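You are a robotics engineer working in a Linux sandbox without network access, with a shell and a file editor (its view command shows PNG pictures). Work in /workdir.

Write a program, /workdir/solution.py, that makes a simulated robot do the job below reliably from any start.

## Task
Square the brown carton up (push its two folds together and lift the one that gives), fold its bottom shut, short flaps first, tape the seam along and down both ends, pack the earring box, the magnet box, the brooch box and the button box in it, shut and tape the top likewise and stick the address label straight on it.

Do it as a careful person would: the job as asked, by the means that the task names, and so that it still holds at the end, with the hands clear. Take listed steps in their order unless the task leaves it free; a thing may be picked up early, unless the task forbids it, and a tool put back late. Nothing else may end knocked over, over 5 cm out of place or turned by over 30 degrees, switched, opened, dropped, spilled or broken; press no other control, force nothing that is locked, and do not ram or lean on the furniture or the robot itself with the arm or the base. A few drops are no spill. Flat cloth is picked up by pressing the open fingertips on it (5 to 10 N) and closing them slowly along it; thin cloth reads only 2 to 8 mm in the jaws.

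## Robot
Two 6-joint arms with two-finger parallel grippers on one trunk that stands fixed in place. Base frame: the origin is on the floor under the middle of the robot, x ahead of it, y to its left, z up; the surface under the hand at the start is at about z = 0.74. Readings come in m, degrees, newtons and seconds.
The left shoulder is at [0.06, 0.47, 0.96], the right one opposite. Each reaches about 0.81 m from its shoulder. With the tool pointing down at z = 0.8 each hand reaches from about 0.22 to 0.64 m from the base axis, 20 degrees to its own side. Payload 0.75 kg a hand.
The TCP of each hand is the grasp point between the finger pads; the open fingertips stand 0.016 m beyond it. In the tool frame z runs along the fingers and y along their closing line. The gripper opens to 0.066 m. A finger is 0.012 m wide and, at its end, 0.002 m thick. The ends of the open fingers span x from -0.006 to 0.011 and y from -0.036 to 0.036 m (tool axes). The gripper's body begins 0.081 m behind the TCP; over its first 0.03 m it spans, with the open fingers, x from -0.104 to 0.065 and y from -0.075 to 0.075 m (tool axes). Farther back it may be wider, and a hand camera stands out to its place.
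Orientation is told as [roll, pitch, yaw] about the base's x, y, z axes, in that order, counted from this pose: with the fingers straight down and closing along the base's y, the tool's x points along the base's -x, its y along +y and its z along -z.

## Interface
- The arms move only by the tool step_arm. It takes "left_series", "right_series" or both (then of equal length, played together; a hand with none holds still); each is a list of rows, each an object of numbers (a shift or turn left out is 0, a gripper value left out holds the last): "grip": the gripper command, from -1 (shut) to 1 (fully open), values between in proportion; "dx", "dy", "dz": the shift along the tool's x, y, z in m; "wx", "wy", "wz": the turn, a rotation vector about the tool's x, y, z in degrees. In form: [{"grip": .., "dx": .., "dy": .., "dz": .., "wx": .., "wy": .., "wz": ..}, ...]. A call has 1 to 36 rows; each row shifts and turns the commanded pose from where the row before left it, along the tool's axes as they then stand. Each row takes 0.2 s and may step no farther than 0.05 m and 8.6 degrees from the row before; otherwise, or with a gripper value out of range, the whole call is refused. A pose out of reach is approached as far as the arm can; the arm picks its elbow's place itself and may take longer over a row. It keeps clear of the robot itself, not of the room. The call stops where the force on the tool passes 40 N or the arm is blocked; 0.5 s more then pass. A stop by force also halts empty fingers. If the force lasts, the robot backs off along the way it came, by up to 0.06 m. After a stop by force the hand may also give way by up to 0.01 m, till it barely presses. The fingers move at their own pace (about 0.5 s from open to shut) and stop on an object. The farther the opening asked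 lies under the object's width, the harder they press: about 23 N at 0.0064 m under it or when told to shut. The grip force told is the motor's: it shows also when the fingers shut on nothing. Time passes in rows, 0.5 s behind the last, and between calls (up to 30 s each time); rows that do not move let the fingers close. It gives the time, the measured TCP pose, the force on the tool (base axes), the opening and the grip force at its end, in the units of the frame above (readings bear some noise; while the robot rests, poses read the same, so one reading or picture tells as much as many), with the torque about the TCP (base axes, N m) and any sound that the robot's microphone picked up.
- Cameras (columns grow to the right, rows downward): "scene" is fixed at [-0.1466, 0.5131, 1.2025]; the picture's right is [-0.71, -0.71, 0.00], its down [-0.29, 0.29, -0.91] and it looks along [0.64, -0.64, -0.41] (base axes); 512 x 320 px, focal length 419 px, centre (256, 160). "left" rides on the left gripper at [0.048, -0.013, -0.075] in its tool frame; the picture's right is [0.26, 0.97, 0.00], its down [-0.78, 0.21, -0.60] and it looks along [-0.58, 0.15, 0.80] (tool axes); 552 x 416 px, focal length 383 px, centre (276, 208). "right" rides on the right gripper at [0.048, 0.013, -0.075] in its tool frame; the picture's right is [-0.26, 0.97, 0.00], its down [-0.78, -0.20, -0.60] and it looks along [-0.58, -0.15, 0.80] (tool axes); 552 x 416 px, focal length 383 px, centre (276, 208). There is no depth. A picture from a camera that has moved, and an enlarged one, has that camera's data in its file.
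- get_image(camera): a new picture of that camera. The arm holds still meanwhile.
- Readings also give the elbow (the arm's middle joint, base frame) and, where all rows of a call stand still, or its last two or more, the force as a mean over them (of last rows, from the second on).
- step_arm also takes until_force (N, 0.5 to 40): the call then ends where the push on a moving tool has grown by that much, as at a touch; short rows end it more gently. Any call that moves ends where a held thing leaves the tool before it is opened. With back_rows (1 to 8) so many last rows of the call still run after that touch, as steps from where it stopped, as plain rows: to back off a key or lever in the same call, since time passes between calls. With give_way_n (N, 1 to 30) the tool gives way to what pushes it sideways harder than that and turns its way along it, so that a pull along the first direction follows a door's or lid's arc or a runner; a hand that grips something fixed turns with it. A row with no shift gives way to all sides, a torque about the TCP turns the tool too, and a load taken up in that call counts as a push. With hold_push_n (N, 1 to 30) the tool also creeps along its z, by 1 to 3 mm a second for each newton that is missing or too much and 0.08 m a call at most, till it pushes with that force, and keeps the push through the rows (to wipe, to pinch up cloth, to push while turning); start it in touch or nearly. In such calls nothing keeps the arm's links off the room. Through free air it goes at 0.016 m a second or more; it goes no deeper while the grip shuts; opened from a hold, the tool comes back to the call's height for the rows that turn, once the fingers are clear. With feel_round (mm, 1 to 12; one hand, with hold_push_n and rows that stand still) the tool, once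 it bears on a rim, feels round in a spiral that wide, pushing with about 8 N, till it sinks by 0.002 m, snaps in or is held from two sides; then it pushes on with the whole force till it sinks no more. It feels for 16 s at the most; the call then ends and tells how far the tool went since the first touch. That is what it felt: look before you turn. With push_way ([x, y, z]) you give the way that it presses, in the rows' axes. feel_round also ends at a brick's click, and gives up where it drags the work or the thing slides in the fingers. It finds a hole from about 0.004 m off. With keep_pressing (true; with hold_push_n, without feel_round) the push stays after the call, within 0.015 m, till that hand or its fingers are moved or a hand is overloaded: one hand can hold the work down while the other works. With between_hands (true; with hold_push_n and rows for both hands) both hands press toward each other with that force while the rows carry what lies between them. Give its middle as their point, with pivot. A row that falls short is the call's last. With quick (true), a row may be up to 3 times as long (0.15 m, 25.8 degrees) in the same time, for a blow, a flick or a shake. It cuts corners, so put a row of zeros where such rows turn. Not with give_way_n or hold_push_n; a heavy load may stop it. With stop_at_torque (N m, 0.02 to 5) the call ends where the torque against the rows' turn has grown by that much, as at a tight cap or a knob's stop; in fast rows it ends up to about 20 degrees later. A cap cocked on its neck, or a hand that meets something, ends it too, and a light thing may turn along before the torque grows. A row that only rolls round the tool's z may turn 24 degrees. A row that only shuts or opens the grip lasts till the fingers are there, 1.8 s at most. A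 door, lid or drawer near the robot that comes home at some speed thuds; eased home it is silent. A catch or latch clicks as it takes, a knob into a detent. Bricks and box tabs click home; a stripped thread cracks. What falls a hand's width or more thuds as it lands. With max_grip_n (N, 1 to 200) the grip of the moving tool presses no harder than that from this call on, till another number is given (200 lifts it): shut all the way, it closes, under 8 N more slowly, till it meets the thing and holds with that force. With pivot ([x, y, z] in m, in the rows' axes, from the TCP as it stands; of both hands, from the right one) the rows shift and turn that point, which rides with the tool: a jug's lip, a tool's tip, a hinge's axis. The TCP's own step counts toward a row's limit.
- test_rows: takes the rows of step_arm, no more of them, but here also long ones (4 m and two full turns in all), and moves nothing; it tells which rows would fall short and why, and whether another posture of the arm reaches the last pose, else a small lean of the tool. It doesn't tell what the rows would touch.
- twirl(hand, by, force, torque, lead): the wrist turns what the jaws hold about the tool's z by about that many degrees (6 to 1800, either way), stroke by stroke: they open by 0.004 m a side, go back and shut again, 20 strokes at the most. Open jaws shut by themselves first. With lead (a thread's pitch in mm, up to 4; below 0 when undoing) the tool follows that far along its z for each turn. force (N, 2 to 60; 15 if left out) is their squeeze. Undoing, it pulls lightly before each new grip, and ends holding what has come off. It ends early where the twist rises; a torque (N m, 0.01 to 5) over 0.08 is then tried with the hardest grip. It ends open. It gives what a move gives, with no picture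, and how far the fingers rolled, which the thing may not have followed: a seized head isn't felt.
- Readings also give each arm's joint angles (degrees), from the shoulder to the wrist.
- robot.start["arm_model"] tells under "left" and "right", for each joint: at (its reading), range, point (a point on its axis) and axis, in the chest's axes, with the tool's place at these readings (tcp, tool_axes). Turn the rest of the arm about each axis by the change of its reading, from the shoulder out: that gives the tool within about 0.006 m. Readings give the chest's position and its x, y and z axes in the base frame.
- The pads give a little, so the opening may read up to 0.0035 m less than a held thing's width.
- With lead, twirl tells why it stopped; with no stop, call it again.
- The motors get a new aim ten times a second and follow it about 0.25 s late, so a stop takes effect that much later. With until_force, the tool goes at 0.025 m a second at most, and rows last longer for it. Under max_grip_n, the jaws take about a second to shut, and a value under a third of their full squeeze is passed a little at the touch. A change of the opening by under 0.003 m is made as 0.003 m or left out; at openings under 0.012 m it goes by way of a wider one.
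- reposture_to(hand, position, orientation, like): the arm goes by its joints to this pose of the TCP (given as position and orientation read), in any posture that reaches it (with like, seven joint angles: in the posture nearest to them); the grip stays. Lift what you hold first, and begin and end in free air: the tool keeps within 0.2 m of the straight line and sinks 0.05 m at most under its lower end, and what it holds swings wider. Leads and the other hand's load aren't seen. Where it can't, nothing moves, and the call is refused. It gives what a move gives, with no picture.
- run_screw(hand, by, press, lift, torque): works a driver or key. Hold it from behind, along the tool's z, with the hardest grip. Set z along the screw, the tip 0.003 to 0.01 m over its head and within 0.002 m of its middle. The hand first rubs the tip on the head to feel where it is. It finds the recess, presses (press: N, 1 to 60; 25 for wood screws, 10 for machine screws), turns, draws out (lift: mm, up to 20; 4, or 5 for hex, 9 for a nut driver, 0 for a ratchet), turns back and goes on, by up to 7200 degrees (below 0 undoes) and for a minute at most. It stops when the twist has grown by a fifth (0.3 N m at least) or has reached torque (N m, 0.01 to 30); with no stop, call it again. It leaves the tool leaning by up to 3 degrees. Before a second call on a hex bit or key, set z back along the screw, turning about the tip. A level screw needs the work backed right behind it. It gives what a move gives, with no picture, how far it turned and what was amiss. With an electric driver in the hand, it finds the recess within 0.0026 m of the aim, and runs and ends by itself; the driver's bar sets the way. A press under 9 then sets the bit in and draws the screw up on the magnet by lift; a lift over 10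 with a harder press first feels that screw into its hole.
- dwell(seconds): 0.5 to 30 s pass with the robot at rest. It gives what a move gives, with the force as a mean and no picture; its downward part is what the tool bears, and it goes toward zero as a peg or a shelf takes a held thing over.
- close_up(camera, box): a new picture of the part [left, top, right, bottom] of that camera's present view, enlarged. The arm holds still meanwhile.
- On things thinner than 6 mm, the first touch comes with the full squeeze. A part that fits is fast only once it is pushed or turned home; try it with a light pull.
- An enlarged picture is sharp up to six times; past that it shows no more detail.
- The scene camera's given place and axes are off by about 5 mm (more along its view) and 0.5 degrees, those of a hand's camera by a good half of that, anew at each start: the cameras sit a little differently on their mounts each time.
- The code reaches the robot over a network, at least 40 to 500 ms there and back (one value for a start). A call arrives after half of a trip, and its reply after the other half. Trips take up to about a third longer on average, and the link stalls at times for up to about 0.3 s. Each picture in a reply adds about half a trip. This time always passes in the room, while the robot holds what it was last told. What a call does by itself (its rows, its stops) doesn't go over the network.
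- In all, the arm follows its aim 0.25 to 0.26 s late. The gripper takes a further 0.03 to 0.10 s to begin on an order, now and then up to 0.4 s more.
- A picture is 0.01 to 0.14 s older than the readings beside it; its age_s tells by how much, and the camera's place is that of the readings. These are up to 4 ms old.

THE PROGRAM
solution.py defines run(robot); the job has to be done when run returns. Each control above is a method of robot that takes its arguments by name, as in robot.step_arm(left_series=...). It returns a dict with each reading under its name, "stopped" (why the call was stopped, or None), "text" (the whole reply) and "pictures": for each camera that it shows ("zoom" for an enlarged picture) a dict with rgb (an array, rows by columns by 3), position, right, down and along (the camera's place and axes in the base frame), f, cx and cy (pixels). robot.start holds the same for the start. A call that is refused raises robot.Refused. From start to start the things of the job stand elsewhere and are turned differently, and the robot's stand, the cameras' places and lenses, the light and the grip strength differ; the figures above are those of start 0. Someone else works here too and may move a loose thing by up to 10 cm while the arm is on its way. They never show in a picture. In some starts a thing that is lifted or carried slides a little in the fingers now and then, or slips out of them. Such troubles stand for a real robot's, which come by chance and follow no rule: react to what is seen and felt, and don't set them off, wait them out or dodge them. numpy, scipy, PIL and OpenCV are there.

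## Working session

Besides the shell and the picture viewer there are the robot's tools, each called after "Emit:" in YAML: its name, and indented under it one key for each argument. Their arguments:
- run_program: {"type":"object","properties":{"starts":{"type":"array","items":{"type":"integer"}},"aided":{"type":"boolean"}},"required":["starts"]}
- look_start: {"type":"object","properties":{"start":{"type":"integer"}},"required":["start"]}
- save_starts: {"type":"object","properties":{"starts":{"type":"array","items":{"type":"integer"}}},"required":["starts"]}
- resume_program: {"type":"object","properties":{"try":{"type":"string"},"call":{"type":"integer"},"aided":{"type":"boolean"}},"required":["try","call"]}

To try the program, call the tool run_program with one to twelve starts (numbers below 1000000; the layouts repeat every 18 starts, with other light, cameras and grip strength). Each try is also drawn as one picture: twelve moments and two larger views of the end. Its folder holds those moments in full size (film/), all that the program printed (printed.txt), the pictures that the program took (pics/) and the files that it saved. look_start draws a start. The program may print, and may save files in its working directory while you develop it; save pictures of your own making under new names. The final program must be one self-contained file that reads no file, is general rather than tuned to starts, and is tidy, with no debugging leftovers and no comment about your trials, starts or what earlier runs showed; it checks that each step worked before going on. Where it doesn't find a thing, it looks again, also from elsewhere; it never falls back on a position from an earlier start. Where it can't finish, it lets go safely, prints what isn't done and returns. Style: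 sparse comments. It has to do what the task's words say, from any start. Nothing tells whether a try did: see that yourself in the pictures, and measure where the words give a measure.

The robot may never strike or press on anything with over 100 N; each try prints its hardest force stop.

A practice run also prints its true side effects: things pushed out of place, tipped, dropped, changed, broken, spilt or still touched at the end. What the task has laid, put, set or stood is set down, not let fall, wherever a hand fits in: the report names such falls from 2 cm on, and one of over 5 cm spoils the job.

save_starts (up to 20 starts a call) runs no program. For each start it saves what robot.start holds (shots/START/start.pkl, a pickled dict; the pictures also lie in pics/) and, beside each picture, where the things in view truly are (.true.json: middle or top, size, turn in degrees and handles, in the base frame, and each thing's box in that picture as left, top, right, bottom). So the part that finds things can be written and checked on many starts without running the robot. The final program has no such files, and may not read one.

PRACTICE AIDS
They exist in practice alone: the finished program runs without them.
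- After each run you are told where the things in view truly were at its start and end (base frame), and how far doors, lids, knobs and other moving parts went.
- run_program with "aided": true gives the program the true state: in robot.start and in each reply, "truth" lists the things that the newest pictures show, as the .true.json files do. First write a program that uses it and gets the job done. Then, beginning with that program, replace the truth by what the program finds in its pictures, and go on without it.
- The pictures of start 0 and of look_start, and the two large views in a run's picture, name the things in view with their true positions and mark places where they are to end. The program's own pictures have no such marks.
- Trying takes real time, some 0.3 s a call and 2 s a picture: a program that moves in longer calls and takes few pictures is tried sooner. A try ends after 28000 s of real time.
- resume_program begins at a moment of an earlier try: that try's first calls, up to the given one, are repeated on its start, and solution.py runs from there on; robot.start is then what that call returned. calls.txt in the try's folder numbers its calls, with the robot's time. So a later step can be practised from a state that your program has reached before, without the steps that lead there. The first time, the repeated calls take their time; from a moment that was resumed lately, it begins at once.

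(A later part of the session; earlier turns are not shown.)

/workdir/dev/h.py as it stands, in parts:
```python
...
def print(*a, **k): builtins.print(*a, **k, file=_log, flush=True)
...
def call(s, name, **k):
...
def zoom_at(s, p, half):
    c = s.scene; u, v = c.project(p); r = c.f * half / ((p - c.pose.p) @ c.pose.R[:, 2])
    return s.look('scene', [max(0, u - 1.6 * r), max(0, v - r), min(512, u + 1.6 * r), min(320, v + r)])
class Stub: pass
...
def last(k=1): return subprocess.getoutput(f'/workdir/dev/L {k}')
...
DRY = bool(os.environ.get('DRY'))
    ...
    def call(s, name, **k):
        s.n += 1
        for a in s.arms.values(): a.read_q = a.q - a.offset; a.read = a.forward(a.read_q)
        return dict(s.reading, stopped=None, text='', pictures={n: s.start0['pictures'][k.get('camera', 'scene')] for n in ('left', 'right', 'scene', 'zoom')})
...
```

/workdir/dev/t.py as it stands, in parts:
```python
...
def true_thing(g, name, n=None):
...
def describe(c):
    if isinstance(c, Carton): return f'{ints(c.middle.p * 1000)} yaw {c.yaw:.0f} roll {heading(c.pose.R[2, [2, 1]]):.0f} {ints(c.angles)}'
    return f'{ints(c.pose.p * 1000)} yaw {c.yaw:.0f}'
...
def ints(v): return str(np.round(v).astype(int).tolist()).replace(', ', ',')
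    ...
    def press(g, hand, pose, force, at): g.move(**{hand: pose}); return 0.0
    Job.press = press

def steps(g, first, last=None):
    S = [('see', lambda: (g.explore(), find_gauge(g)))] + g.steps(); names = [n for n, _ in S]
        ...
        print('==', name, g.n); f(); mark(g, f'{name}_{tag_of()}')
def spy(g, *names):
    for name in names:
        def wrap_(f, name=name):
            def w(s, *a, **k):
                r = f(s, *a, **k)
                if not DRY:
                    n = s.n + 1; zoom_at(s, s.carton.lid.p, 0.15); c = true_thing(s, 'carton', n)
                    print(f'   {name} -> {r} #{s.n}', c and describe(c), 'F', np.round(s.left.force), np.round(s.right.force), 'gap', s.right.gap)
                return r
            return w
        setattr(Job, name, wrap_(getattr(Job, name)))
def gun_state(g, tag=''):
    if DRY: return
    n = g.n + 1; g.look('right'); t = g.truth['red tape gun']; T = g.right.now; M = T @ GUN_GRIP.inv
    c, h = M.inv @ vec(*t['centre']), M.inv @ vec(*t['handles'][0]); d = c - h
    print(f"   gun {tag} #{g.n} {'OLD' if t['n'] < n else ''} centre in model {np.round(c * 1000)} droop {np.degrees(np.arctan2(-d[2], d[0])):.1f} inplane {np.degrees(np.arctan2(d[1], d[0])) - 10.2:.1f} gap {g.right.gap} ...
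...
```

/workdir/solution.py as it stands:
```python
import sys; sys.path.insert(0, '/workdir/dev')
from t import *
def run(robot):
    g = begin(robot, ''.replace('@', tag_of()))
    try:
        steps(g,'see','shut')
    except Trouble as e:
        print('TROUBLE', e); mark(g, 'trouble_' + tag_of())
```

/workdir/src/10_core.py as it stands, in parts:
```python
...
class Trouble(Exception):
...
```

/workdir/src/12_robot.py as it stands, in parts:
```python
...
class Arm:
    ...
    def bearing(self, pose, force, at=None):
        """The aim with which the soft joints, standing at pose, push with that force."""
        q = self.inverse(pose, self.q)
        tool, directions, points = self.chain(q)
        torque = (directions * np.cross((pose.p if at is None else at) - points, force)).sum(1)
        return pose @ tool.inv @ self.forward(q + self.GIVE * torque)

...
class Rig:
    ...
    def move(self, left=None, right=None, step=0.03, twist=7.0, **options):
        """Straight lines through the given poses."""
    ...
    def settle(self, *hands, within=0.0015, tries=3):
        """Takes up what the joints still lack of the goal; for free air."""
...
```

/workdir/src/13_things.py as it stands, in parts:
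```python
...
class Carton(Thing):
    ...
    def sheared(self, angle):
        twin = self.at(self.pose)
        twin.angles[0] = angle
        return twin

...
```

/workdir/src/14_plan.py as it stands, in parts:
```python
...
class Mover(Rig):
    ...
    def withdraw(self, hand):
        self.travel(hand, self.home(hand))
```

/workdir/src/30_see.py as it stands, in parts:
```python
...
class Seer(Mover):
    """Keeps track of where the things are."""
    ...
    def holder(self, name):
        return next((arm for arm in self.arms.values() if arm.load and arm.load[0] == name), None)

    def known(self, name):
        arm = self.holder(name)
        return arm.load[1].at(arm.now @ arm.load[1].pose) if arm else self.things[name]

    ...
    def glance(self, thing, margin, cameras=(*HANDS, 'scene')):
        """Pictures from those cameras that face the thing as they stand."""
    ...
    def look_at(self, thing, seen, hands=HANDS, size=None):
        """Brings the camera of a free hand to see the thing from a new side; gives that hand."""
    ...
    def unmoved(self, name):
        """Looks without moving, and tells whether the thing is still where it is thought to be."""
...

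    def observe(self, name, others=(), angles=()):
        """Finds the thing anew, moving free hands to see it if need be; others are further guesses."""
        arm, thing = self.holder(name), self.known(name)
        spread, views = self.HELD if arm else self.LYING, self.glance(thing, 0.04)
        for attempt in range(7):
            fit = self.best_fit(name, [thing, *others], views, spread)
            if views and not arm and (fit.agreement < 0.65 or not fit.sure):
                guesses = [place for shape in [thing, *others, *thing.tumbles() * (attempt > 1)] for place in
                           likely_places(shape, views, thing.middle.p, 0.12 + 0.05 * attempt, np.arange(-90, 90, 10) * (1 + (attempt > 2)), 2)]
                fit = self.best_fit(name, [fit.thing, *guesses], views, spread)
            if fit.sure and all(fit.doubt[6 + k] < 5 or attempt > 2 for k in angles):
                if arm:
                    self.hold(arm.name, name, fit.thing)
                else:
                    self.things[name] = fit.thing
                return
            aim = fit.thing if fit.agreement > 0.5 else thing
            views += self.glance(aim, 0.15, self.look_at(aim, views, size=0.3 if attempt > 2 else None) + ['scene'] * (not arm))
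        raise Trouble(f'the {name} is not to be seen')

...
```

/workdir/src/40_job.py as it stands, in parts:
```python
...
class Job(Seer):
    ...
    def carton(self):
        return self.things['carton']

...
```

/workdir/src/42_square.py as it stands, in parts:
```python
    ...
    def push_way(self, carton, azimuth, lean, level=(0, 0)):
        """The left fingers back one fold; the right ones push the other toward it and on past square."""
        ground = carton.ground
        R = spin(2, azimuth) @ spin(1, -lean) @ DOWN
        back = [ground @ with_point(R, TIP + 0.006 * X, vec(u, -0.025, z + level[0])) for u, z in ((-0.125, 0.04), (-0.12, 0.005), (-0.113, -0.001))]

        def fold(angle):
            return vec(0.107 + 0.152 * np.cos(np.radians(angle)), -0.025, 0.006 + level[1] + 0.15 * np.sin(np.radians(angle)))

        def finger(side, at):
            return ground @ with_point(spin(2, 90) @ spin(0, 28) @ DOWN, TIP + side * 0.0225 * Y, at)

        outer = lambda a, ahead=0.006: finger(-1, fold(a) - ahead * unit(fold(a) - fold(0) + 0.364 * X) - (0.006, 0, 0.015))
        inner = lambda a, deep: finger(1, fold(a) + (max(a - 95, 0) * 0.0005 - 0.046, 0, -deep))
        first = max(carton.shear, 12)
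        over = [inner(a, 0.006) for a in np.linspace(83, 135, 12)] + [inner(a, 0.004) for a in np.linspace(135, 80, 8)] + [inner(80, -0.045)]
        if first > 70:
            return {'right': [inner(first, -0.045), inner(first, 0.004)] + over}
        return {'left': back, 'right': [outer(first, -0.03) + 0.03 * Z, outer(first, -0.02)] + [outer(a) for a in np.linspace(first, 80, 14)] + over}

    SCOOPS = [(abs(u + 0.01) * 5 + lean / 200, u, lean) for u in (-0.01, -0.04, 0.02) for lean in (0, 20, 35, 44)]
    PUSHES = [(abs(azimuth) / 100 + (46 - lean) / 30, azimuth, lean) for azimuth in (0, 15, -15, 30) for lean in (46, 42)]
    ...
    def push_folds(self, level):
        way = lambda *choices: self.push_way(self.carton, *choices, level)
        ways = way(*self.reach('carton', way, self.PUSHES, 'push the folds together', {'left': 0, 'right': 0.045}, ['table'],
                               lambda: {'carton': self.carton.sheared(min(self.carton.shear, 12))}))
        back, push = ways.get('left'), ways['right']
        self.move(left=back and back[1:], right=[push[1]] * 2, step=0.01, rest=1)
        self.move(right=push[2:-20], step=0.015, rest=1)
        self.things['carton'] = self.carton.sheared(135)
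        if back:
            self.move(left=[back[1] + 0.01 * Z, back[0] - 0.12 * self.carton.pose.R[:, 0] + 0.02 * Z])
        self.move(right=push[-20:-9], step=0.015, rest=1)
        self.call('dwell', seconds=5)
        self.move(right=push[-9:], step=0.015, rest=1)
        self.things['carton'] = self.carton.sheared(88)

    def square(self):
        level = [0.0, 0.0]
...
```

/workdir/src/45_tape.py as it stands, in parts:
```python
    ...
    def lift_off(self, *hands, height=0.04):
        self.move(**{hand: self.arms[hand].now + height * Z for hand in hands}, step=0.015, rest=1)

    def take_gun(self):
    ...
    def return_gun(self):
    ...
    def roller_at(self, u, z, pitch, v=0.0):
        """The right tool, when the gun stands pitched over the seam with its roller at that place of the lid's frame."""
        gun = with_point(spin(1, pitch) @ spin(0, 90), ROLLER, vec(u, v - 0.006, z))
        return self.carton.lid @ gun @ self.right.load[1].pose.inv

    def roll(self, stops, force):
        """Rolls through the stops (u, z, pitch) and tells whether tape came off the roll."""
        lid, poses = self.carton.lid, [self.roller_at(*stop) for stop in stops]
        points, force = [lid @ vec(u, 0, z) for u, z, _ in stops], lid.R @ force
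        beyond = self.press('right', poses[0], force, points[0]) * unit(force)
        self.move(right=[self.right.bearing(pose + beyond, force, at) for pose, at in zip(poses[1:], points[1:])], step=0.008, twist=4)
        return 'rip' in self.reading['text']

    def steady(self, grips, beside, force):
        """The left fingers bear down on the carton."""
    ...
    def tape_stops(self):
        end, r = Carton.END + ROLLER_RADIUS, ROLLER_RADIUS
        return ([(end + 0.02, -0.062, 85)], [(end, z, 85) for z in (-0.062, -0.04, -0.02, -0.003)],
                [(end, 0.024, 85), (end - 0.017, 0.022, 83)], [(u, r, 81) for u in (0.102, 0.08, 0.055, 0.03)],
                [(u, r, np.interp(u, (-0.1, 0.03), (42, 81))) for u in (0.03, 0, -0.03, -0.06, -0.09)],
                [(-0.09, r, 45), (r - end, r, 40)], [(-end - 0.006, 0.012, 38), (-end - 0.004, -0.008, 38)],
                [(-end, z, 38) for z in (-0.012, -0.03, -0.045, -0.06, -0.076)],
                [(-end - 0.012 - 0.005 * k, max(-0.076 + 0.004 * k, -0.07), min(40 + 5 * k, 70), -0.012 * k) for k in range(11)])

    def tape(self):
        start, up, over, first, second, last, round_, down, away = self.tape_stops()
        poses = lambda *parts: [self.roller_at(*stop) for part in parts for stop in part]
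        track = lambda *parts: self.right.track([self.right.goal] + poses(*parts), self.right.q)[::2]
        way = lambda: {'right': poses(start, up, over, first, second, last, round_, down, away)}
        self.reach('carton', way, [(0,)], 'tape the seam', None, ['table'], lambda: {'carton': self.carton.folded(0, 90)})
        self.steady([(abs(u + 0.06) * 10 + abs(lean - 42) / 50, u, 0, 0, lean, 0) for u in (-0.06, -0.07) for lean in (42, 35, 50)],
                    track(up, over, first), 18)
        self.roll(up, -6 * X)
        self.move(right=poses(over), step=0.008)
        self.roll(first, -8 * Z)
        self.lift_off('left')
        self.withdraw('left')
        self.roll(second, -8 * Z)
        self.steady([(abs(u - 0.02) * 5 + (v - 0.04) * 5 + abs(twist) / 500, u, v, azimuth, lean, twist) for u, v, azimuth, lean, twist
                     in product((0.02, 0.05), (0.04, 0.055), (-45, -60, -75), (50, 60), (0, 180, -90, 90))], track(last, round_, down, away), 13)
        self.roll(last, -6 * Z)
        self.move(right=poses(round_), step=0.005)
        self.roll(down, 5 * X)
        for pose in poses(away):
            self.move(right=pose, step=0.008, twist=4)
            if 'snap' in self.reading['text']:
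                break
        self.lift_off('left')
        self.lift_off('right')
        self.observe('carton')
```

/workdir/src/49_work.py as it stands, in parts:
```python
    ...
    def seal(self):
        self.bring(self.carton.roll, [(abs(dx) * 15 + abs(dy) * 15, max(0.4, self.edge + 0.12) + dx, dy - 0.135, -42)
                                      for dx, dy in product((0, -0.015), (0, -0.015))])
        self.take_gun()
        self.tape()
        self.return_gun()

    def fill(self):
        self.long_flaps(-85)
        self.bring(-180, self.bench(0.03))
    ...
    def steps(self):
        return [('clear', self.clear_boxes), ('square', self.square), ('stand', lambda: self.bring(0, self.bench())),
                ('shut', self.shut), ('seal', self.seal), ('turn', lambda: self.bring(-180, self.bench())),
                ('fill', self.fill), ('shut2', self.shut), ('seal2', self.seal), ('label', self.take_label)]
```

```bash
cd /workdir
python3 - <<'EOF'
s=open('src/42_square.py').read()
a=s.index("        first = max(carton.shear, 12)"); b=s.index("    SCOOPS =")
s=s[:a]+'''        first = max(carton.shear, 12)
        over = [inner(a, 0) for a in np.linspace(91, 135, 12)] + [inner(a, 0.002) for a in np.linspace(135, 80, 8)] + [inner(80, -0.045)]
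        if first > 80:
            return {'right': [inner(first, -0.045), inner(first, 0.002)] + over}
        return {'left': back, 'right': [outer(first, -0.03) + 0.03 * Z, outer(first, -0.02)] + [outer(a) for a in np.linspace(first, 86, 14)] + over}

'''+s[b:]
a=s.index("        self.move(right=push[2:-20], step=0.015, rest=1)"); b=s.index("        self.call('dwell', seconds=5)")
s=s[:a]+'''        self.move(right=push[2:-20], step=0.015, rest=1)
        # Past square, only the friction under a firm downward push keeps the carton from sliding.
        tip = TIP + 0.0225 * Y
        beyond = self.press('right', push[-21], -14 * Z, push[-21] @ tip)
        self.things['carton'] = self.carton.sheared(91)
        if back:
            self.move(left=[back[1] + 0.01 * Z, back[0] - 0.12 * self.carton.pose.R[:, 0] + 0.02 * Z])
        self.move(right=[self.right.bearing(pose - beyond * Z, -force * Z, pose @ tip)
                         for pose, force in zip(push[-20:-9], np.interp(range(11), (4, 10), (14, 6)))], step=0.006, rest=1)
'''+s[b:]
open('src/42_square.py','w').write(s)

s=open('src/45_tape.py').read()
s=s.replace("vec(u, v - 0.006, z))","vec(u, v, z))")
s=s.replace("        self.lift_off('left')\n        self.withdraw('left')\n        self.roll(second, -8 * Z)\n",
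'''        self.lift_off('left')
        self.withdraw('left')
        self.roll(second, -8 * Z)
        self.sight_gun(last[0][0], last[0][1] + 0.004, last[0][2])
''')
s=s.replace('''        self.steady([(abs(u + 0.06) * 10''','''        self.sight_gun(*start[0])
        self.steady([(abs(u + 0.06) * 10''')
s=s.replace('''    def roll(self, stops, force):''','''    def sight_gun(self, *stop):
        """The loaded arm bends unseen, so the gun is measured against the carton where it is to work."""
        self.move(right=self.roller_at(*stop), step=0.008, rest=1)
        self.settle('right')
        views = self.glance(self.known('gun'), 0.04, self.look_at(self.known('gun'), [self.scene], size=0.25))
        self.observe('gun', views=views)
        if not self.unmoved('carton'):
            raise Trouble('the carton has moved under the tape gun')
        self.move(right=self.roller_at(*stop), step=0.008, rest=1)

    def roll(self, stops, force):''')
s=s.replace("[(-0.09, r, 45), (r - end, r, 40)], [(-end - 0.006, 0.012, 38), (-end - 0.004, -0.008, 38)],","[(-0.09, r, 45), (r - end + 0.004, r, 40)], [(-end + 0.005, r + 0.003, 39), (-end - 0.009, 0.01, 38), (-end - 0.006, -0.01, 38)],")
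open('src/45_tape.py','w').write(s)
s=open('src/30_see.py').read()
s=s.replace("def observe(self, name, others=(), angles=()):","def observe(self, name, others=(), angles=(), views=None):")
s=s.replace("spread, views = self.HELD if arm else self.LYING, self.glance(thing, 0.04)","spread, views = self.HELD if arm else self.LYING, views + self.glance(thing, 0.04, ['scene']) if views else self.glance(thing, 0.04)")
open('src/30_see.py','w').write(s)
s=open('dev/t.py').read()
a=s.index("def spy(g, *names):"); b=s.index("def gun_state")
s=s[:a]+'''def spy(g, *names):
    for name in names:
        def wrap_(f, name=name):
            def w(s, *a, **k):
                r = f(s, *a, **k)
                if not DRY:
                    n = s.n + 1; zoom_at(s, s.carton.lid.p, 0.15); c = true_thing(s, 'carton', n); t = s.truth.get('red tape gun'); e = ''
                    if s.holder('gun') and t['n'] >= n: e = 'gun true-model ' + ints(s.carton.lid.R.T @ (s.gauge @ vec(*t['centre']) - s.known('gun').pose.p) * 1000) + ' roller ' + ints(s.carton.lid.inv @ (s.known('gun').pose @ ROLLER) * 1000)
                    print(f'   {name} -> {r} #{s.n}', c and describe(c.at(s.gauge @ c.pose)), 'F', ints(s.left.force), ints(s.right.force), 'gap', s.right.gap, e)
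                return r
            return w
        setattr(Job, name, wrap_(getattr(Job, name)))
'''+s[b:]
s=s.replace("    Job.press = press\n","    Job.press = press\n    Seer.glance = lambda *a, **k: []\n")
open('dev/t.py','w').write(s)
s=open('src/49_work.py').read()
s=s.replace("""        self.take_gun()
        self.tape()
        self.return_gun()
""","""        self.take_gun()

    def tape_(self):
        self.tape()
        self.return_gun()
""").replace("('seal', self.seal),","('gun', self.seal), ('seal', self.tape_),").replace("('seal2', self.seal),","('gun2', self.seal), ('seal2', self.tape_),")
open('src/49_work.py','w').write(s)
EOF
dev/go "shut_1" "spy(g,'roll','steady'); steps(g,'gun','turn')"; dev/dry
```

```text
== gun 213
#213 move the carton: [(0.4, -0.135, -42), (cage, 1, 32, 30, 0)] {l: (18, 34), r: (29, 45)} 0s
#214 l n=27 end [-32  32  80 -34  59 -68] margin 30 at [ -39   32   66  143  -58 -118] jump 7 q5min 0 <<<
#222 pick the tape gun up: [12] {r: (28, 7)} 0s
== seal 228
#228 tape the seam: [] {r: (32, 23)} 0s
#234 hold the carton: [-0.06, 0, 0, 50, 0] {l: (34, 20)} 0s
#247 l n=24 end [-44   7  53 158 -82 -13] margin 15 at [-44   7  53 158 -82 -13] jump 6 q5min 1 <<<
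#249 hold the carton: [0.02, 0.04, -60, 60, 0] {l: (8, 12)} 0s
#270 put the tape gun back: [0, 0, 5] {r: (11, 18)} 0s
== turn 275
#275 move the carton: [(0.385, -0.03, -88), (cage, 1, 32, 30, 0)] {l: (18, 30), r: (20, 45)} 0s
#276 l n=28 end [ -56   25   93   -1   30 -149] margin 7 at [ -44   58   31  125  -63 -108] jump 7 q5min 1 <<<
#284 move the carton: [(0.385, -0.055, -88), (clasp, -90, 10, 0)] {l: (18, 20), r: (17, 20)} 0s
#285 l n=29 end [-28  35 124  57 -71  28] margin 31 at [-32  36  73 -34  63 -66] jump 7 q5min 1 <<<
#287 r n=33 end [ 16  35 124 -72 -76 -26] margin 20 at [ 46  -3 134  41  32 150] jump 7 q5min 0 <<<
#292 move the carton: [(0.385, -0.03, -88), (clasp, -180, 16, 0)] {l: (20, 20), r: (20, 24)} 0s
dry ok
```

```bash
cd /workdir; ls; wc -l src/*.py; tail -5 solution.py
```

```text
ck
dev
pics
runs
shots
solution.py
src
start0
tmp
  184 src/10_core.py
  290 src/12_robot.py
  165 src/13_things.py
  164 src/14_plan.py
  157 src/20_calib.py
  158 src/25_fit.py
  141 src/30_see.py
  259 src/40_job.py
  146 src/42_square.py
  128 src/45_tape.py
   13 src/48_label.py
   31 src/49_work.py
 1836 total
    g = begin(robot, 'shut_1'.replace('@', tag_of()))
    try:
        spy(g,'roll','steady'); steps(g,'gun','turn')
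    except Trouble as e:
        print('TROUBLE', e); mark(g, 'trouble_' + tag_of())
```

Emit:
resume_program:
  try: "065_start1"
  call: 213
  aided: true

```text
start 1: the program ran to its end; ended at 537 s after 35 calls; force stops 0; side effects: order gun is still touched; picture: runs/066_start1/film.png
truly, at the start (base frame, m): brown carton middle [0.426, -0.021, 0.742], turned -97.0 degrees; earring box middle [0.309, 0.33, 0.753], turned -161.0 degrees; brown carton inside top [0.384, -0.016, 0.818], turned -97.0 degrees; magnet box middle [0.36, 0.175, 0.755], turned -72.0 degrees; brooch box middle [0.467, 0.209, 0.752], turned 169.0 degrees; button box middle [0.445, 0.319, 0.754], turned 4.0 degrees; address label middle [0.567, 0.21, 0.815], turned -76.0 degrees; brown carton front bottom flap middle [0.34, -0.011, 0.742], turned to 0.0 degrees (shut 90.0, open 0.0); brown carton left bottom flap middle [0.348, 0.018, 0.748], turned to 0.0 degrees (shut 90.0, open 0.0); brown carton back bottom flap middle [0.323, -0.16, 0.751], turned to 0.0 degrees (shut 90.0, open 0.0); brown carton left wall middle [0.43, 0.009, 0.748], turned to 2.0 degrees (shut 90.0, open 0.0); brown carton back wall middle [0.409, -0.17, 0.751], turned to 178.0 degrees (shut 90.0, open 0.0); brown carton left top flap middle [0.511, -0.001, 0.748], turned to 0.0 degrees (shut 90.0, open 0.0); brown carton front top flap middle [0.512, -0.031, 0.742], turned to 0.0 degrees (shut 90.0, open 0.0); brown carton back top flap middle [0.495, -0.18, 0.751], turned to 0.0 degrees (shut 90.0, open 0.0); carton leaflet middle [0.684, -0.096, 0.873], turned -101.0 degrees
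truly, at the end (base frame, m): earring box middle [0.309, 0.33, 0.753], turned -161.0 degrees; magnet box middle [0.271, 0.249, 0.755], turned -88.0 degrees; brooch box middle [0.361, 0.252, 0.752], turned -90.0 degrees; button box middle [0.445, 0.319, 0.754], turned 4.0 degrees; address label middle [0.568, 0.21, 0.815], turned -76.0 degrees; red tape gun middle [0.532, -0.253, 1.001], turned -97.0 degrees; brown carton back bottom flap middle [0.437, -0.1, 0.936], turned to 50.6 degrees (shut 90.0, open 0.0); brown carton front bottom flap middle [0.369, -0.167, 0.937], turned to 50.2 degrees (shut 90.0, open 0.0); brown carton back wall middle [0.457, -0.078, 0.864], turned to 92.6 degrees (shut 90.0, open 0.0); brown carton left bottom flap middle [0.351, -0.089, 0.909], turned to 89.0 degrees (shut 90.0, open 0.0); carton leaflet middle [0.684, -0.096, 0.873], turned -101.0 degrees; brown carton back top flap middle [0.457, -0.078, 0.778], turned to -0.1 degrees (shut 90.0, open 0.0); brown carton left wall middle [0.323, -0.062, 0.864], turned to 87.4 degrees (shut 90.0, open 0.0); brown carton left top flap middle [0.324, -0.063, 0.782], turned to 1.3 degrees (shut 90.0, open 0.0); label feeder middle [0.593, 0.217, 0.777], turned -76.0 degrees
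truly, parts that move: brown carton front bottom flap turns from 90 (shut) to 0 (open) degrees: 0 at the start, 0 to 88.4 on the way, 50.2 at the end; brown carton left bottom flap turns from 90 (shut) to 0 (open) degrees: 0 at the start, -0.5 to 150.7 on the way, 89 at the end; brown carton back bottom flap turns from 90 (shut) to 0 (open) degrees: 0 at the start, 0 to 89.7 on the way, 50.6 at the end; brown carton left wall turns from 90 (shut) to 0 (open) degrees: 2 at the start, 2 to 135 on the way, 87.4 at the end; brown carton back wall turns from 90 (shut) to 0 (open) degrees: 178 at the start, 45 to 178 on the way, 92.6 at the end; brown carton left top flap turns from 90 (shut) to 0 (open) degrees: 0 at the start, -0.1 to 1.3 on the way, 1.3 at the end; brown carton front top flap turns from 90 (shut) to 0 (open) degrees: 0 at the start, 0 to 4.1 on the way, 1.4 at the end; brown carton back top flap turns from 90 (shut) to 0 (open) degrees: 0 at the start, -0.4 to 1.1 on the way, -0.1 at the end
```

```bash
cd /workdir; cat $(dev/L)/log.txt | tail -60; cat src/45_tape.py
```

```text
== gun 213
#213 move the carton: [(0.4, -0.135, -42), (cage, 1, 32, 30, 0)] {l: (18, 34), r: (29, 45)} 0s
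   unm #219-221 carton [392,-29,865] yaw -83 roll 0 [89,47,85,48,90,2,0,0,0] d3 a0.91/225 s1.1 err [1,-2,-1] 0.0  0s
   obs #227-229 carton [402,-137,865] yaw -43 roll 0 [87,51,85,51,90,2,0,0,0] d7 a0.90/152 s1.4 err [1,-2,-1] -0.2  0s
#229 pick the tape gun up: [12] {r: (28, 7)} 0s
   unm #232-233 gun [492,-443,772] yaw 8 d1 a0.55/45 s1.4 err [2,-1,0] 0.3 0s
MARK gun_1 call 238 066_start1
== seal 238
#238 tape the seam: [] {r: (32, 25)} 0s
   unm #242-242 carton [401,-138,865] yaw -42 roll 0 [87,51,85,51,90,2,0,0,0] d1 a0.85/97 s1.8 err [1,-3,-1] -0.1  0s
   obs #247-248 gun [532,-258,998] yaw -44 d0 a0.32/53 s2.4 err [5,-2,-6] 1s
TROUBLE the gun is not to be seen
MARK trouble_1 call 248 066_start1

    # ------------------------------------------------------------ tape

    def press(self, hand, pose, force, at):
        """Pushes at a point with that force, wherever the surface proves to be; gives its distance beyond the point."""
        arm, way, beyond = self.arms[hand], unit(force), 0.0
        for attempt in range(3):
            self.move(**{hand: arm.bearing(pose + beyond * way, force, at)}, step=0.008, rest=1)
            found = (arm.now @ pose.inv @ at - at) @ way
            if abs(found - beyond) < 0.002:
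                break
            beyond = np.clip(found, -0.012, 0.018)
        return beyond

    def lift_off(self, *hands, height=0.04):
        self.move(**{hand: self.arms[hand].now + height * Z for hand in hands}, step=0.015, rest=1)

    def take_gun(self):
        arm = self.right

        def way(askew):
            pose = self.things['gun'].pose @ Pose((-0.05, -0.017, -0.005), spin(2, askew) @ spin(1, -42) @ spin(2, 180) @ DOWN)
            return {'right': [pose + 0.07 * Z, pose]}

        for attempt in range(4):
            above, on = way(*self.reach('gun', way, [(abs(a) / 40, a) for a in range(-12, 13, 3)], 'pick the tape gun up', 0.055, ['table']))['right']
            self.move(right=on, step=0.01, rest=1)
            if abs(self.grip('right', 0, rest=4, max_grip_n=200) - 0.022) < 0.005:
                self.hold('right', 'gun', self.things['gun'].at(arm.now @ GUN_GRIP.inv))
                arm.weight, arm.centre_of_mass = 4.5, GUN_GRIP.inv @ vec(0.03, 0, 0)
                self.move(right=on + 0.1 * Z, step=0.008, rest=2)
                if self.holds('right', 'gun'):
                    return
            self.let_go('right', 0.055)
            self.lift_off('right', height=0.07)
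            self.observe('gun')
        raise Trouble('the tape gun cannot be picked up')

    def return_gun(self):
        def way(dx, dy, askew):
            place = flat(*self.gun_home.p[:2] + (dx, dy), heading(self.gun_home.R[:, 0]) + askew, self.gun_home.p[2])
            hanging = place @ self.right.load[1].pose.inv
            if self.room_for(Thing(place, GUN), name='gun') > 0.005:
                return {'right': [hanging + 0.08 * Z, hanging + 0.02 * Z, hanging.about(hanging.p, place.R[:, 1] * 9)]}

        options = [(abs(a) / 60 + np.hypot(dx, dy) * 15, dx, dy, a)
                   for dx, dy, a in product((0, -0.02, 0.02), (0, -0.02, 0.02), range(-15, 16, 5))]
        poses = way(*self.enter(way, options, 'put the tape gun back', touch=['table']))['right']
        self.settle('right')
        self.move(right=poses[1:], step=0.006, rest=2)
        self.let_go('right', 0.055)
        self.things['gun'].pose = flat(*self.things['gun'].pose.p[:2], self.things['gun'].yaw, self.gun_home.p[2])
        self.lift_off('right', height=0.08)
        self.observe('gun')

    def roller_at(self, u, z, pitch, v=0.0):
        """The right tool, when the gun stands pitched over the seam with its roller at that place of the lid's frame."""
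        gun = with_point(spin(1, pitch) @ spin(0, 90), ROLLER, vec(u, v, z))
        return self.carton.lid @ gun @ self.right.load[1].pose.inv

    def sight_gun(self, *stop):
        """The loaded arm bends unseen, so the gun is measured against the carton where it is to work."""
        self.move(right=self.roller_at(*stop), step=0.008, rest=1)
        self.settle('right')
        views = self.glance(self.known('gun'), 0.04, self.look_at(self.known('gun'), [self.scene], size=0.25))
        self.observe('gun', views=views)
        if not self.unmoved('carton'):
            raise Trouble('the carton has moved under the tape gun')
        self.move(right=self.roller_at(*stop), step=0.008, rest=1)

    def roll(self, stops, force):
        """Rolls through the stops (u, z, pitch) and tells whether tape came off the roll."""
        lid, poses = self.carton.lid, [self.roller_at(*stop) for stop in stops]
        points, force = [lid @ vec(u, 0, z) for u, z, _ in stops], lid.R @ force
        beyond = self.press('right', poses[0], force, points[0]) * unit(force)
        self.move(right=[self.right.bearing(pose + beyond, force, at) for pose, at in zip(poses[1:], points[1:])], step=0.008, twist=4)
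        return 'rip' in self.reading['text']

    def steady(self, grips, beside, force):
        """The left fingers bear down on the carton."""
        def way(u, v, azimuth, lean, twist):
            R = spin(2, azimuth) @ spin(1, -lean) @ DOWN @ spin(2, twist)
            pose = self.carton.lid @ with_point(R, TIP + X * 0.006 * spin(2, twist)[0, 0], vec(u, v, 0))
            return {'left': [pose + Z * (0.035 if v else 0.08), pose]}

        choices = self.enter(way, grips, 'hold the carton', 0.0 if grips[0][2] else 0.066, ['carton'],
                             {'carton': self.carton.folded(0, 90)}, beside)
        self.settle('left')
        self.press('left', way(*choices)['left'][1], -force * Z, self.carton.lid @ vec(*choices[:2], 0))
        self.things['carton'] = self.carton.folded(0, 90)

    def tape_stops(self):
        end, r = Carton.END + ROLLER_RADIUS, ROLLER_RADIUS
        return ([(end + 0.02, -0.062, 85)], [(end, z, 85) for z in (-0.062, -0.04, -0.02, -0.003)],
                [(end, 0.024, 85), (end - 0.017, 0.022, 83)], [(u, r, 81) for u in (0.102, 0.08, 0.055, 0.03)],
                [(u, r, np.interp(u, (-0.1, 0.03), (42, 81))) for u in (0.03, 0, -0.03, -0.06, -0.09)],
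                [(-0.09, r, 45), (r - end + 0.004, r, 40)], [(-end + 0.005, r + 0.003, 39), (-end - 0.009, 0.01, 38), (-end - 0.006, -0.01, 38)],
                [(-end, z, 38) for z in (-0.012, -0.03, -0.045, -0.06, -0.076)],
                [(-end - 0.012 - 0.005 * k, max(-0.076 + 0.004 * k, -0.07), min(40 + 5 * k, 70), -0.012 * k) for k in range(11)])

    def tape(self):
        start, up, over, first, second, last, round_, down, away = self.tape_stops()
        poses = lambda *parts: [self.roller_at(*stop) for part in parts for stop in part]
        track = lambda *parts: self.right.track([self.right.goal] + poses(*parts), self.right.q)[::2]
        way = lambda: {'right': poses(start, up, over, first, second, last, round_, down, away)}
        self.reach('carton', way, [(0,)], 'tape the seam', None, ['table'], lambda: {'carton': self.carton.folded(0, 90)})
        self.sight_gun(*start[0])
        self.steady([(abs(u + 0.06) * 10 + abs(lean - 42) / 50, u, 0, 0, lean, 0) for u in (-0.06, -0.07) for lean in (42, 35, 50)],
                    track(up, over, first), 18)
        self.roll(up, -6 * X)
        self.move(right=poses(over), step=0.008)
        self.roll(first, -8 * Z)
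        self.lift_off('left')
        self.withdraw('left')
        self.roll(second, -8 * Z)
        self.sight_gun(last[0][0], last[0][1] + 0.004, last[0][2])
        self.steady([(abs(u - 0.02) * 5 + (v - 0.04) * 5 + abs(twist) / 500, u, v, azimuth, lean, twist) for u, v, azimuth, lean, twist
                     in product((0.02, 0.05), (0.04, 0.055), (-45, -60, -75), (50, 60), (0, 180, -90, 90))], track(last, round_, down, away), 13)
        self.roll(last, -6 * Z)
        self.move(right=poses(round_), step=0.005)
        self.roll(down, 5 * X)
        for pose in poses(away):
            self.move(right=pose, step=0.008, twist=4)
            if 'snap' in self.reading['text']:
                break
        self.lift_off('left')
        self.lift_off('right')
        self.observe('carton')
```

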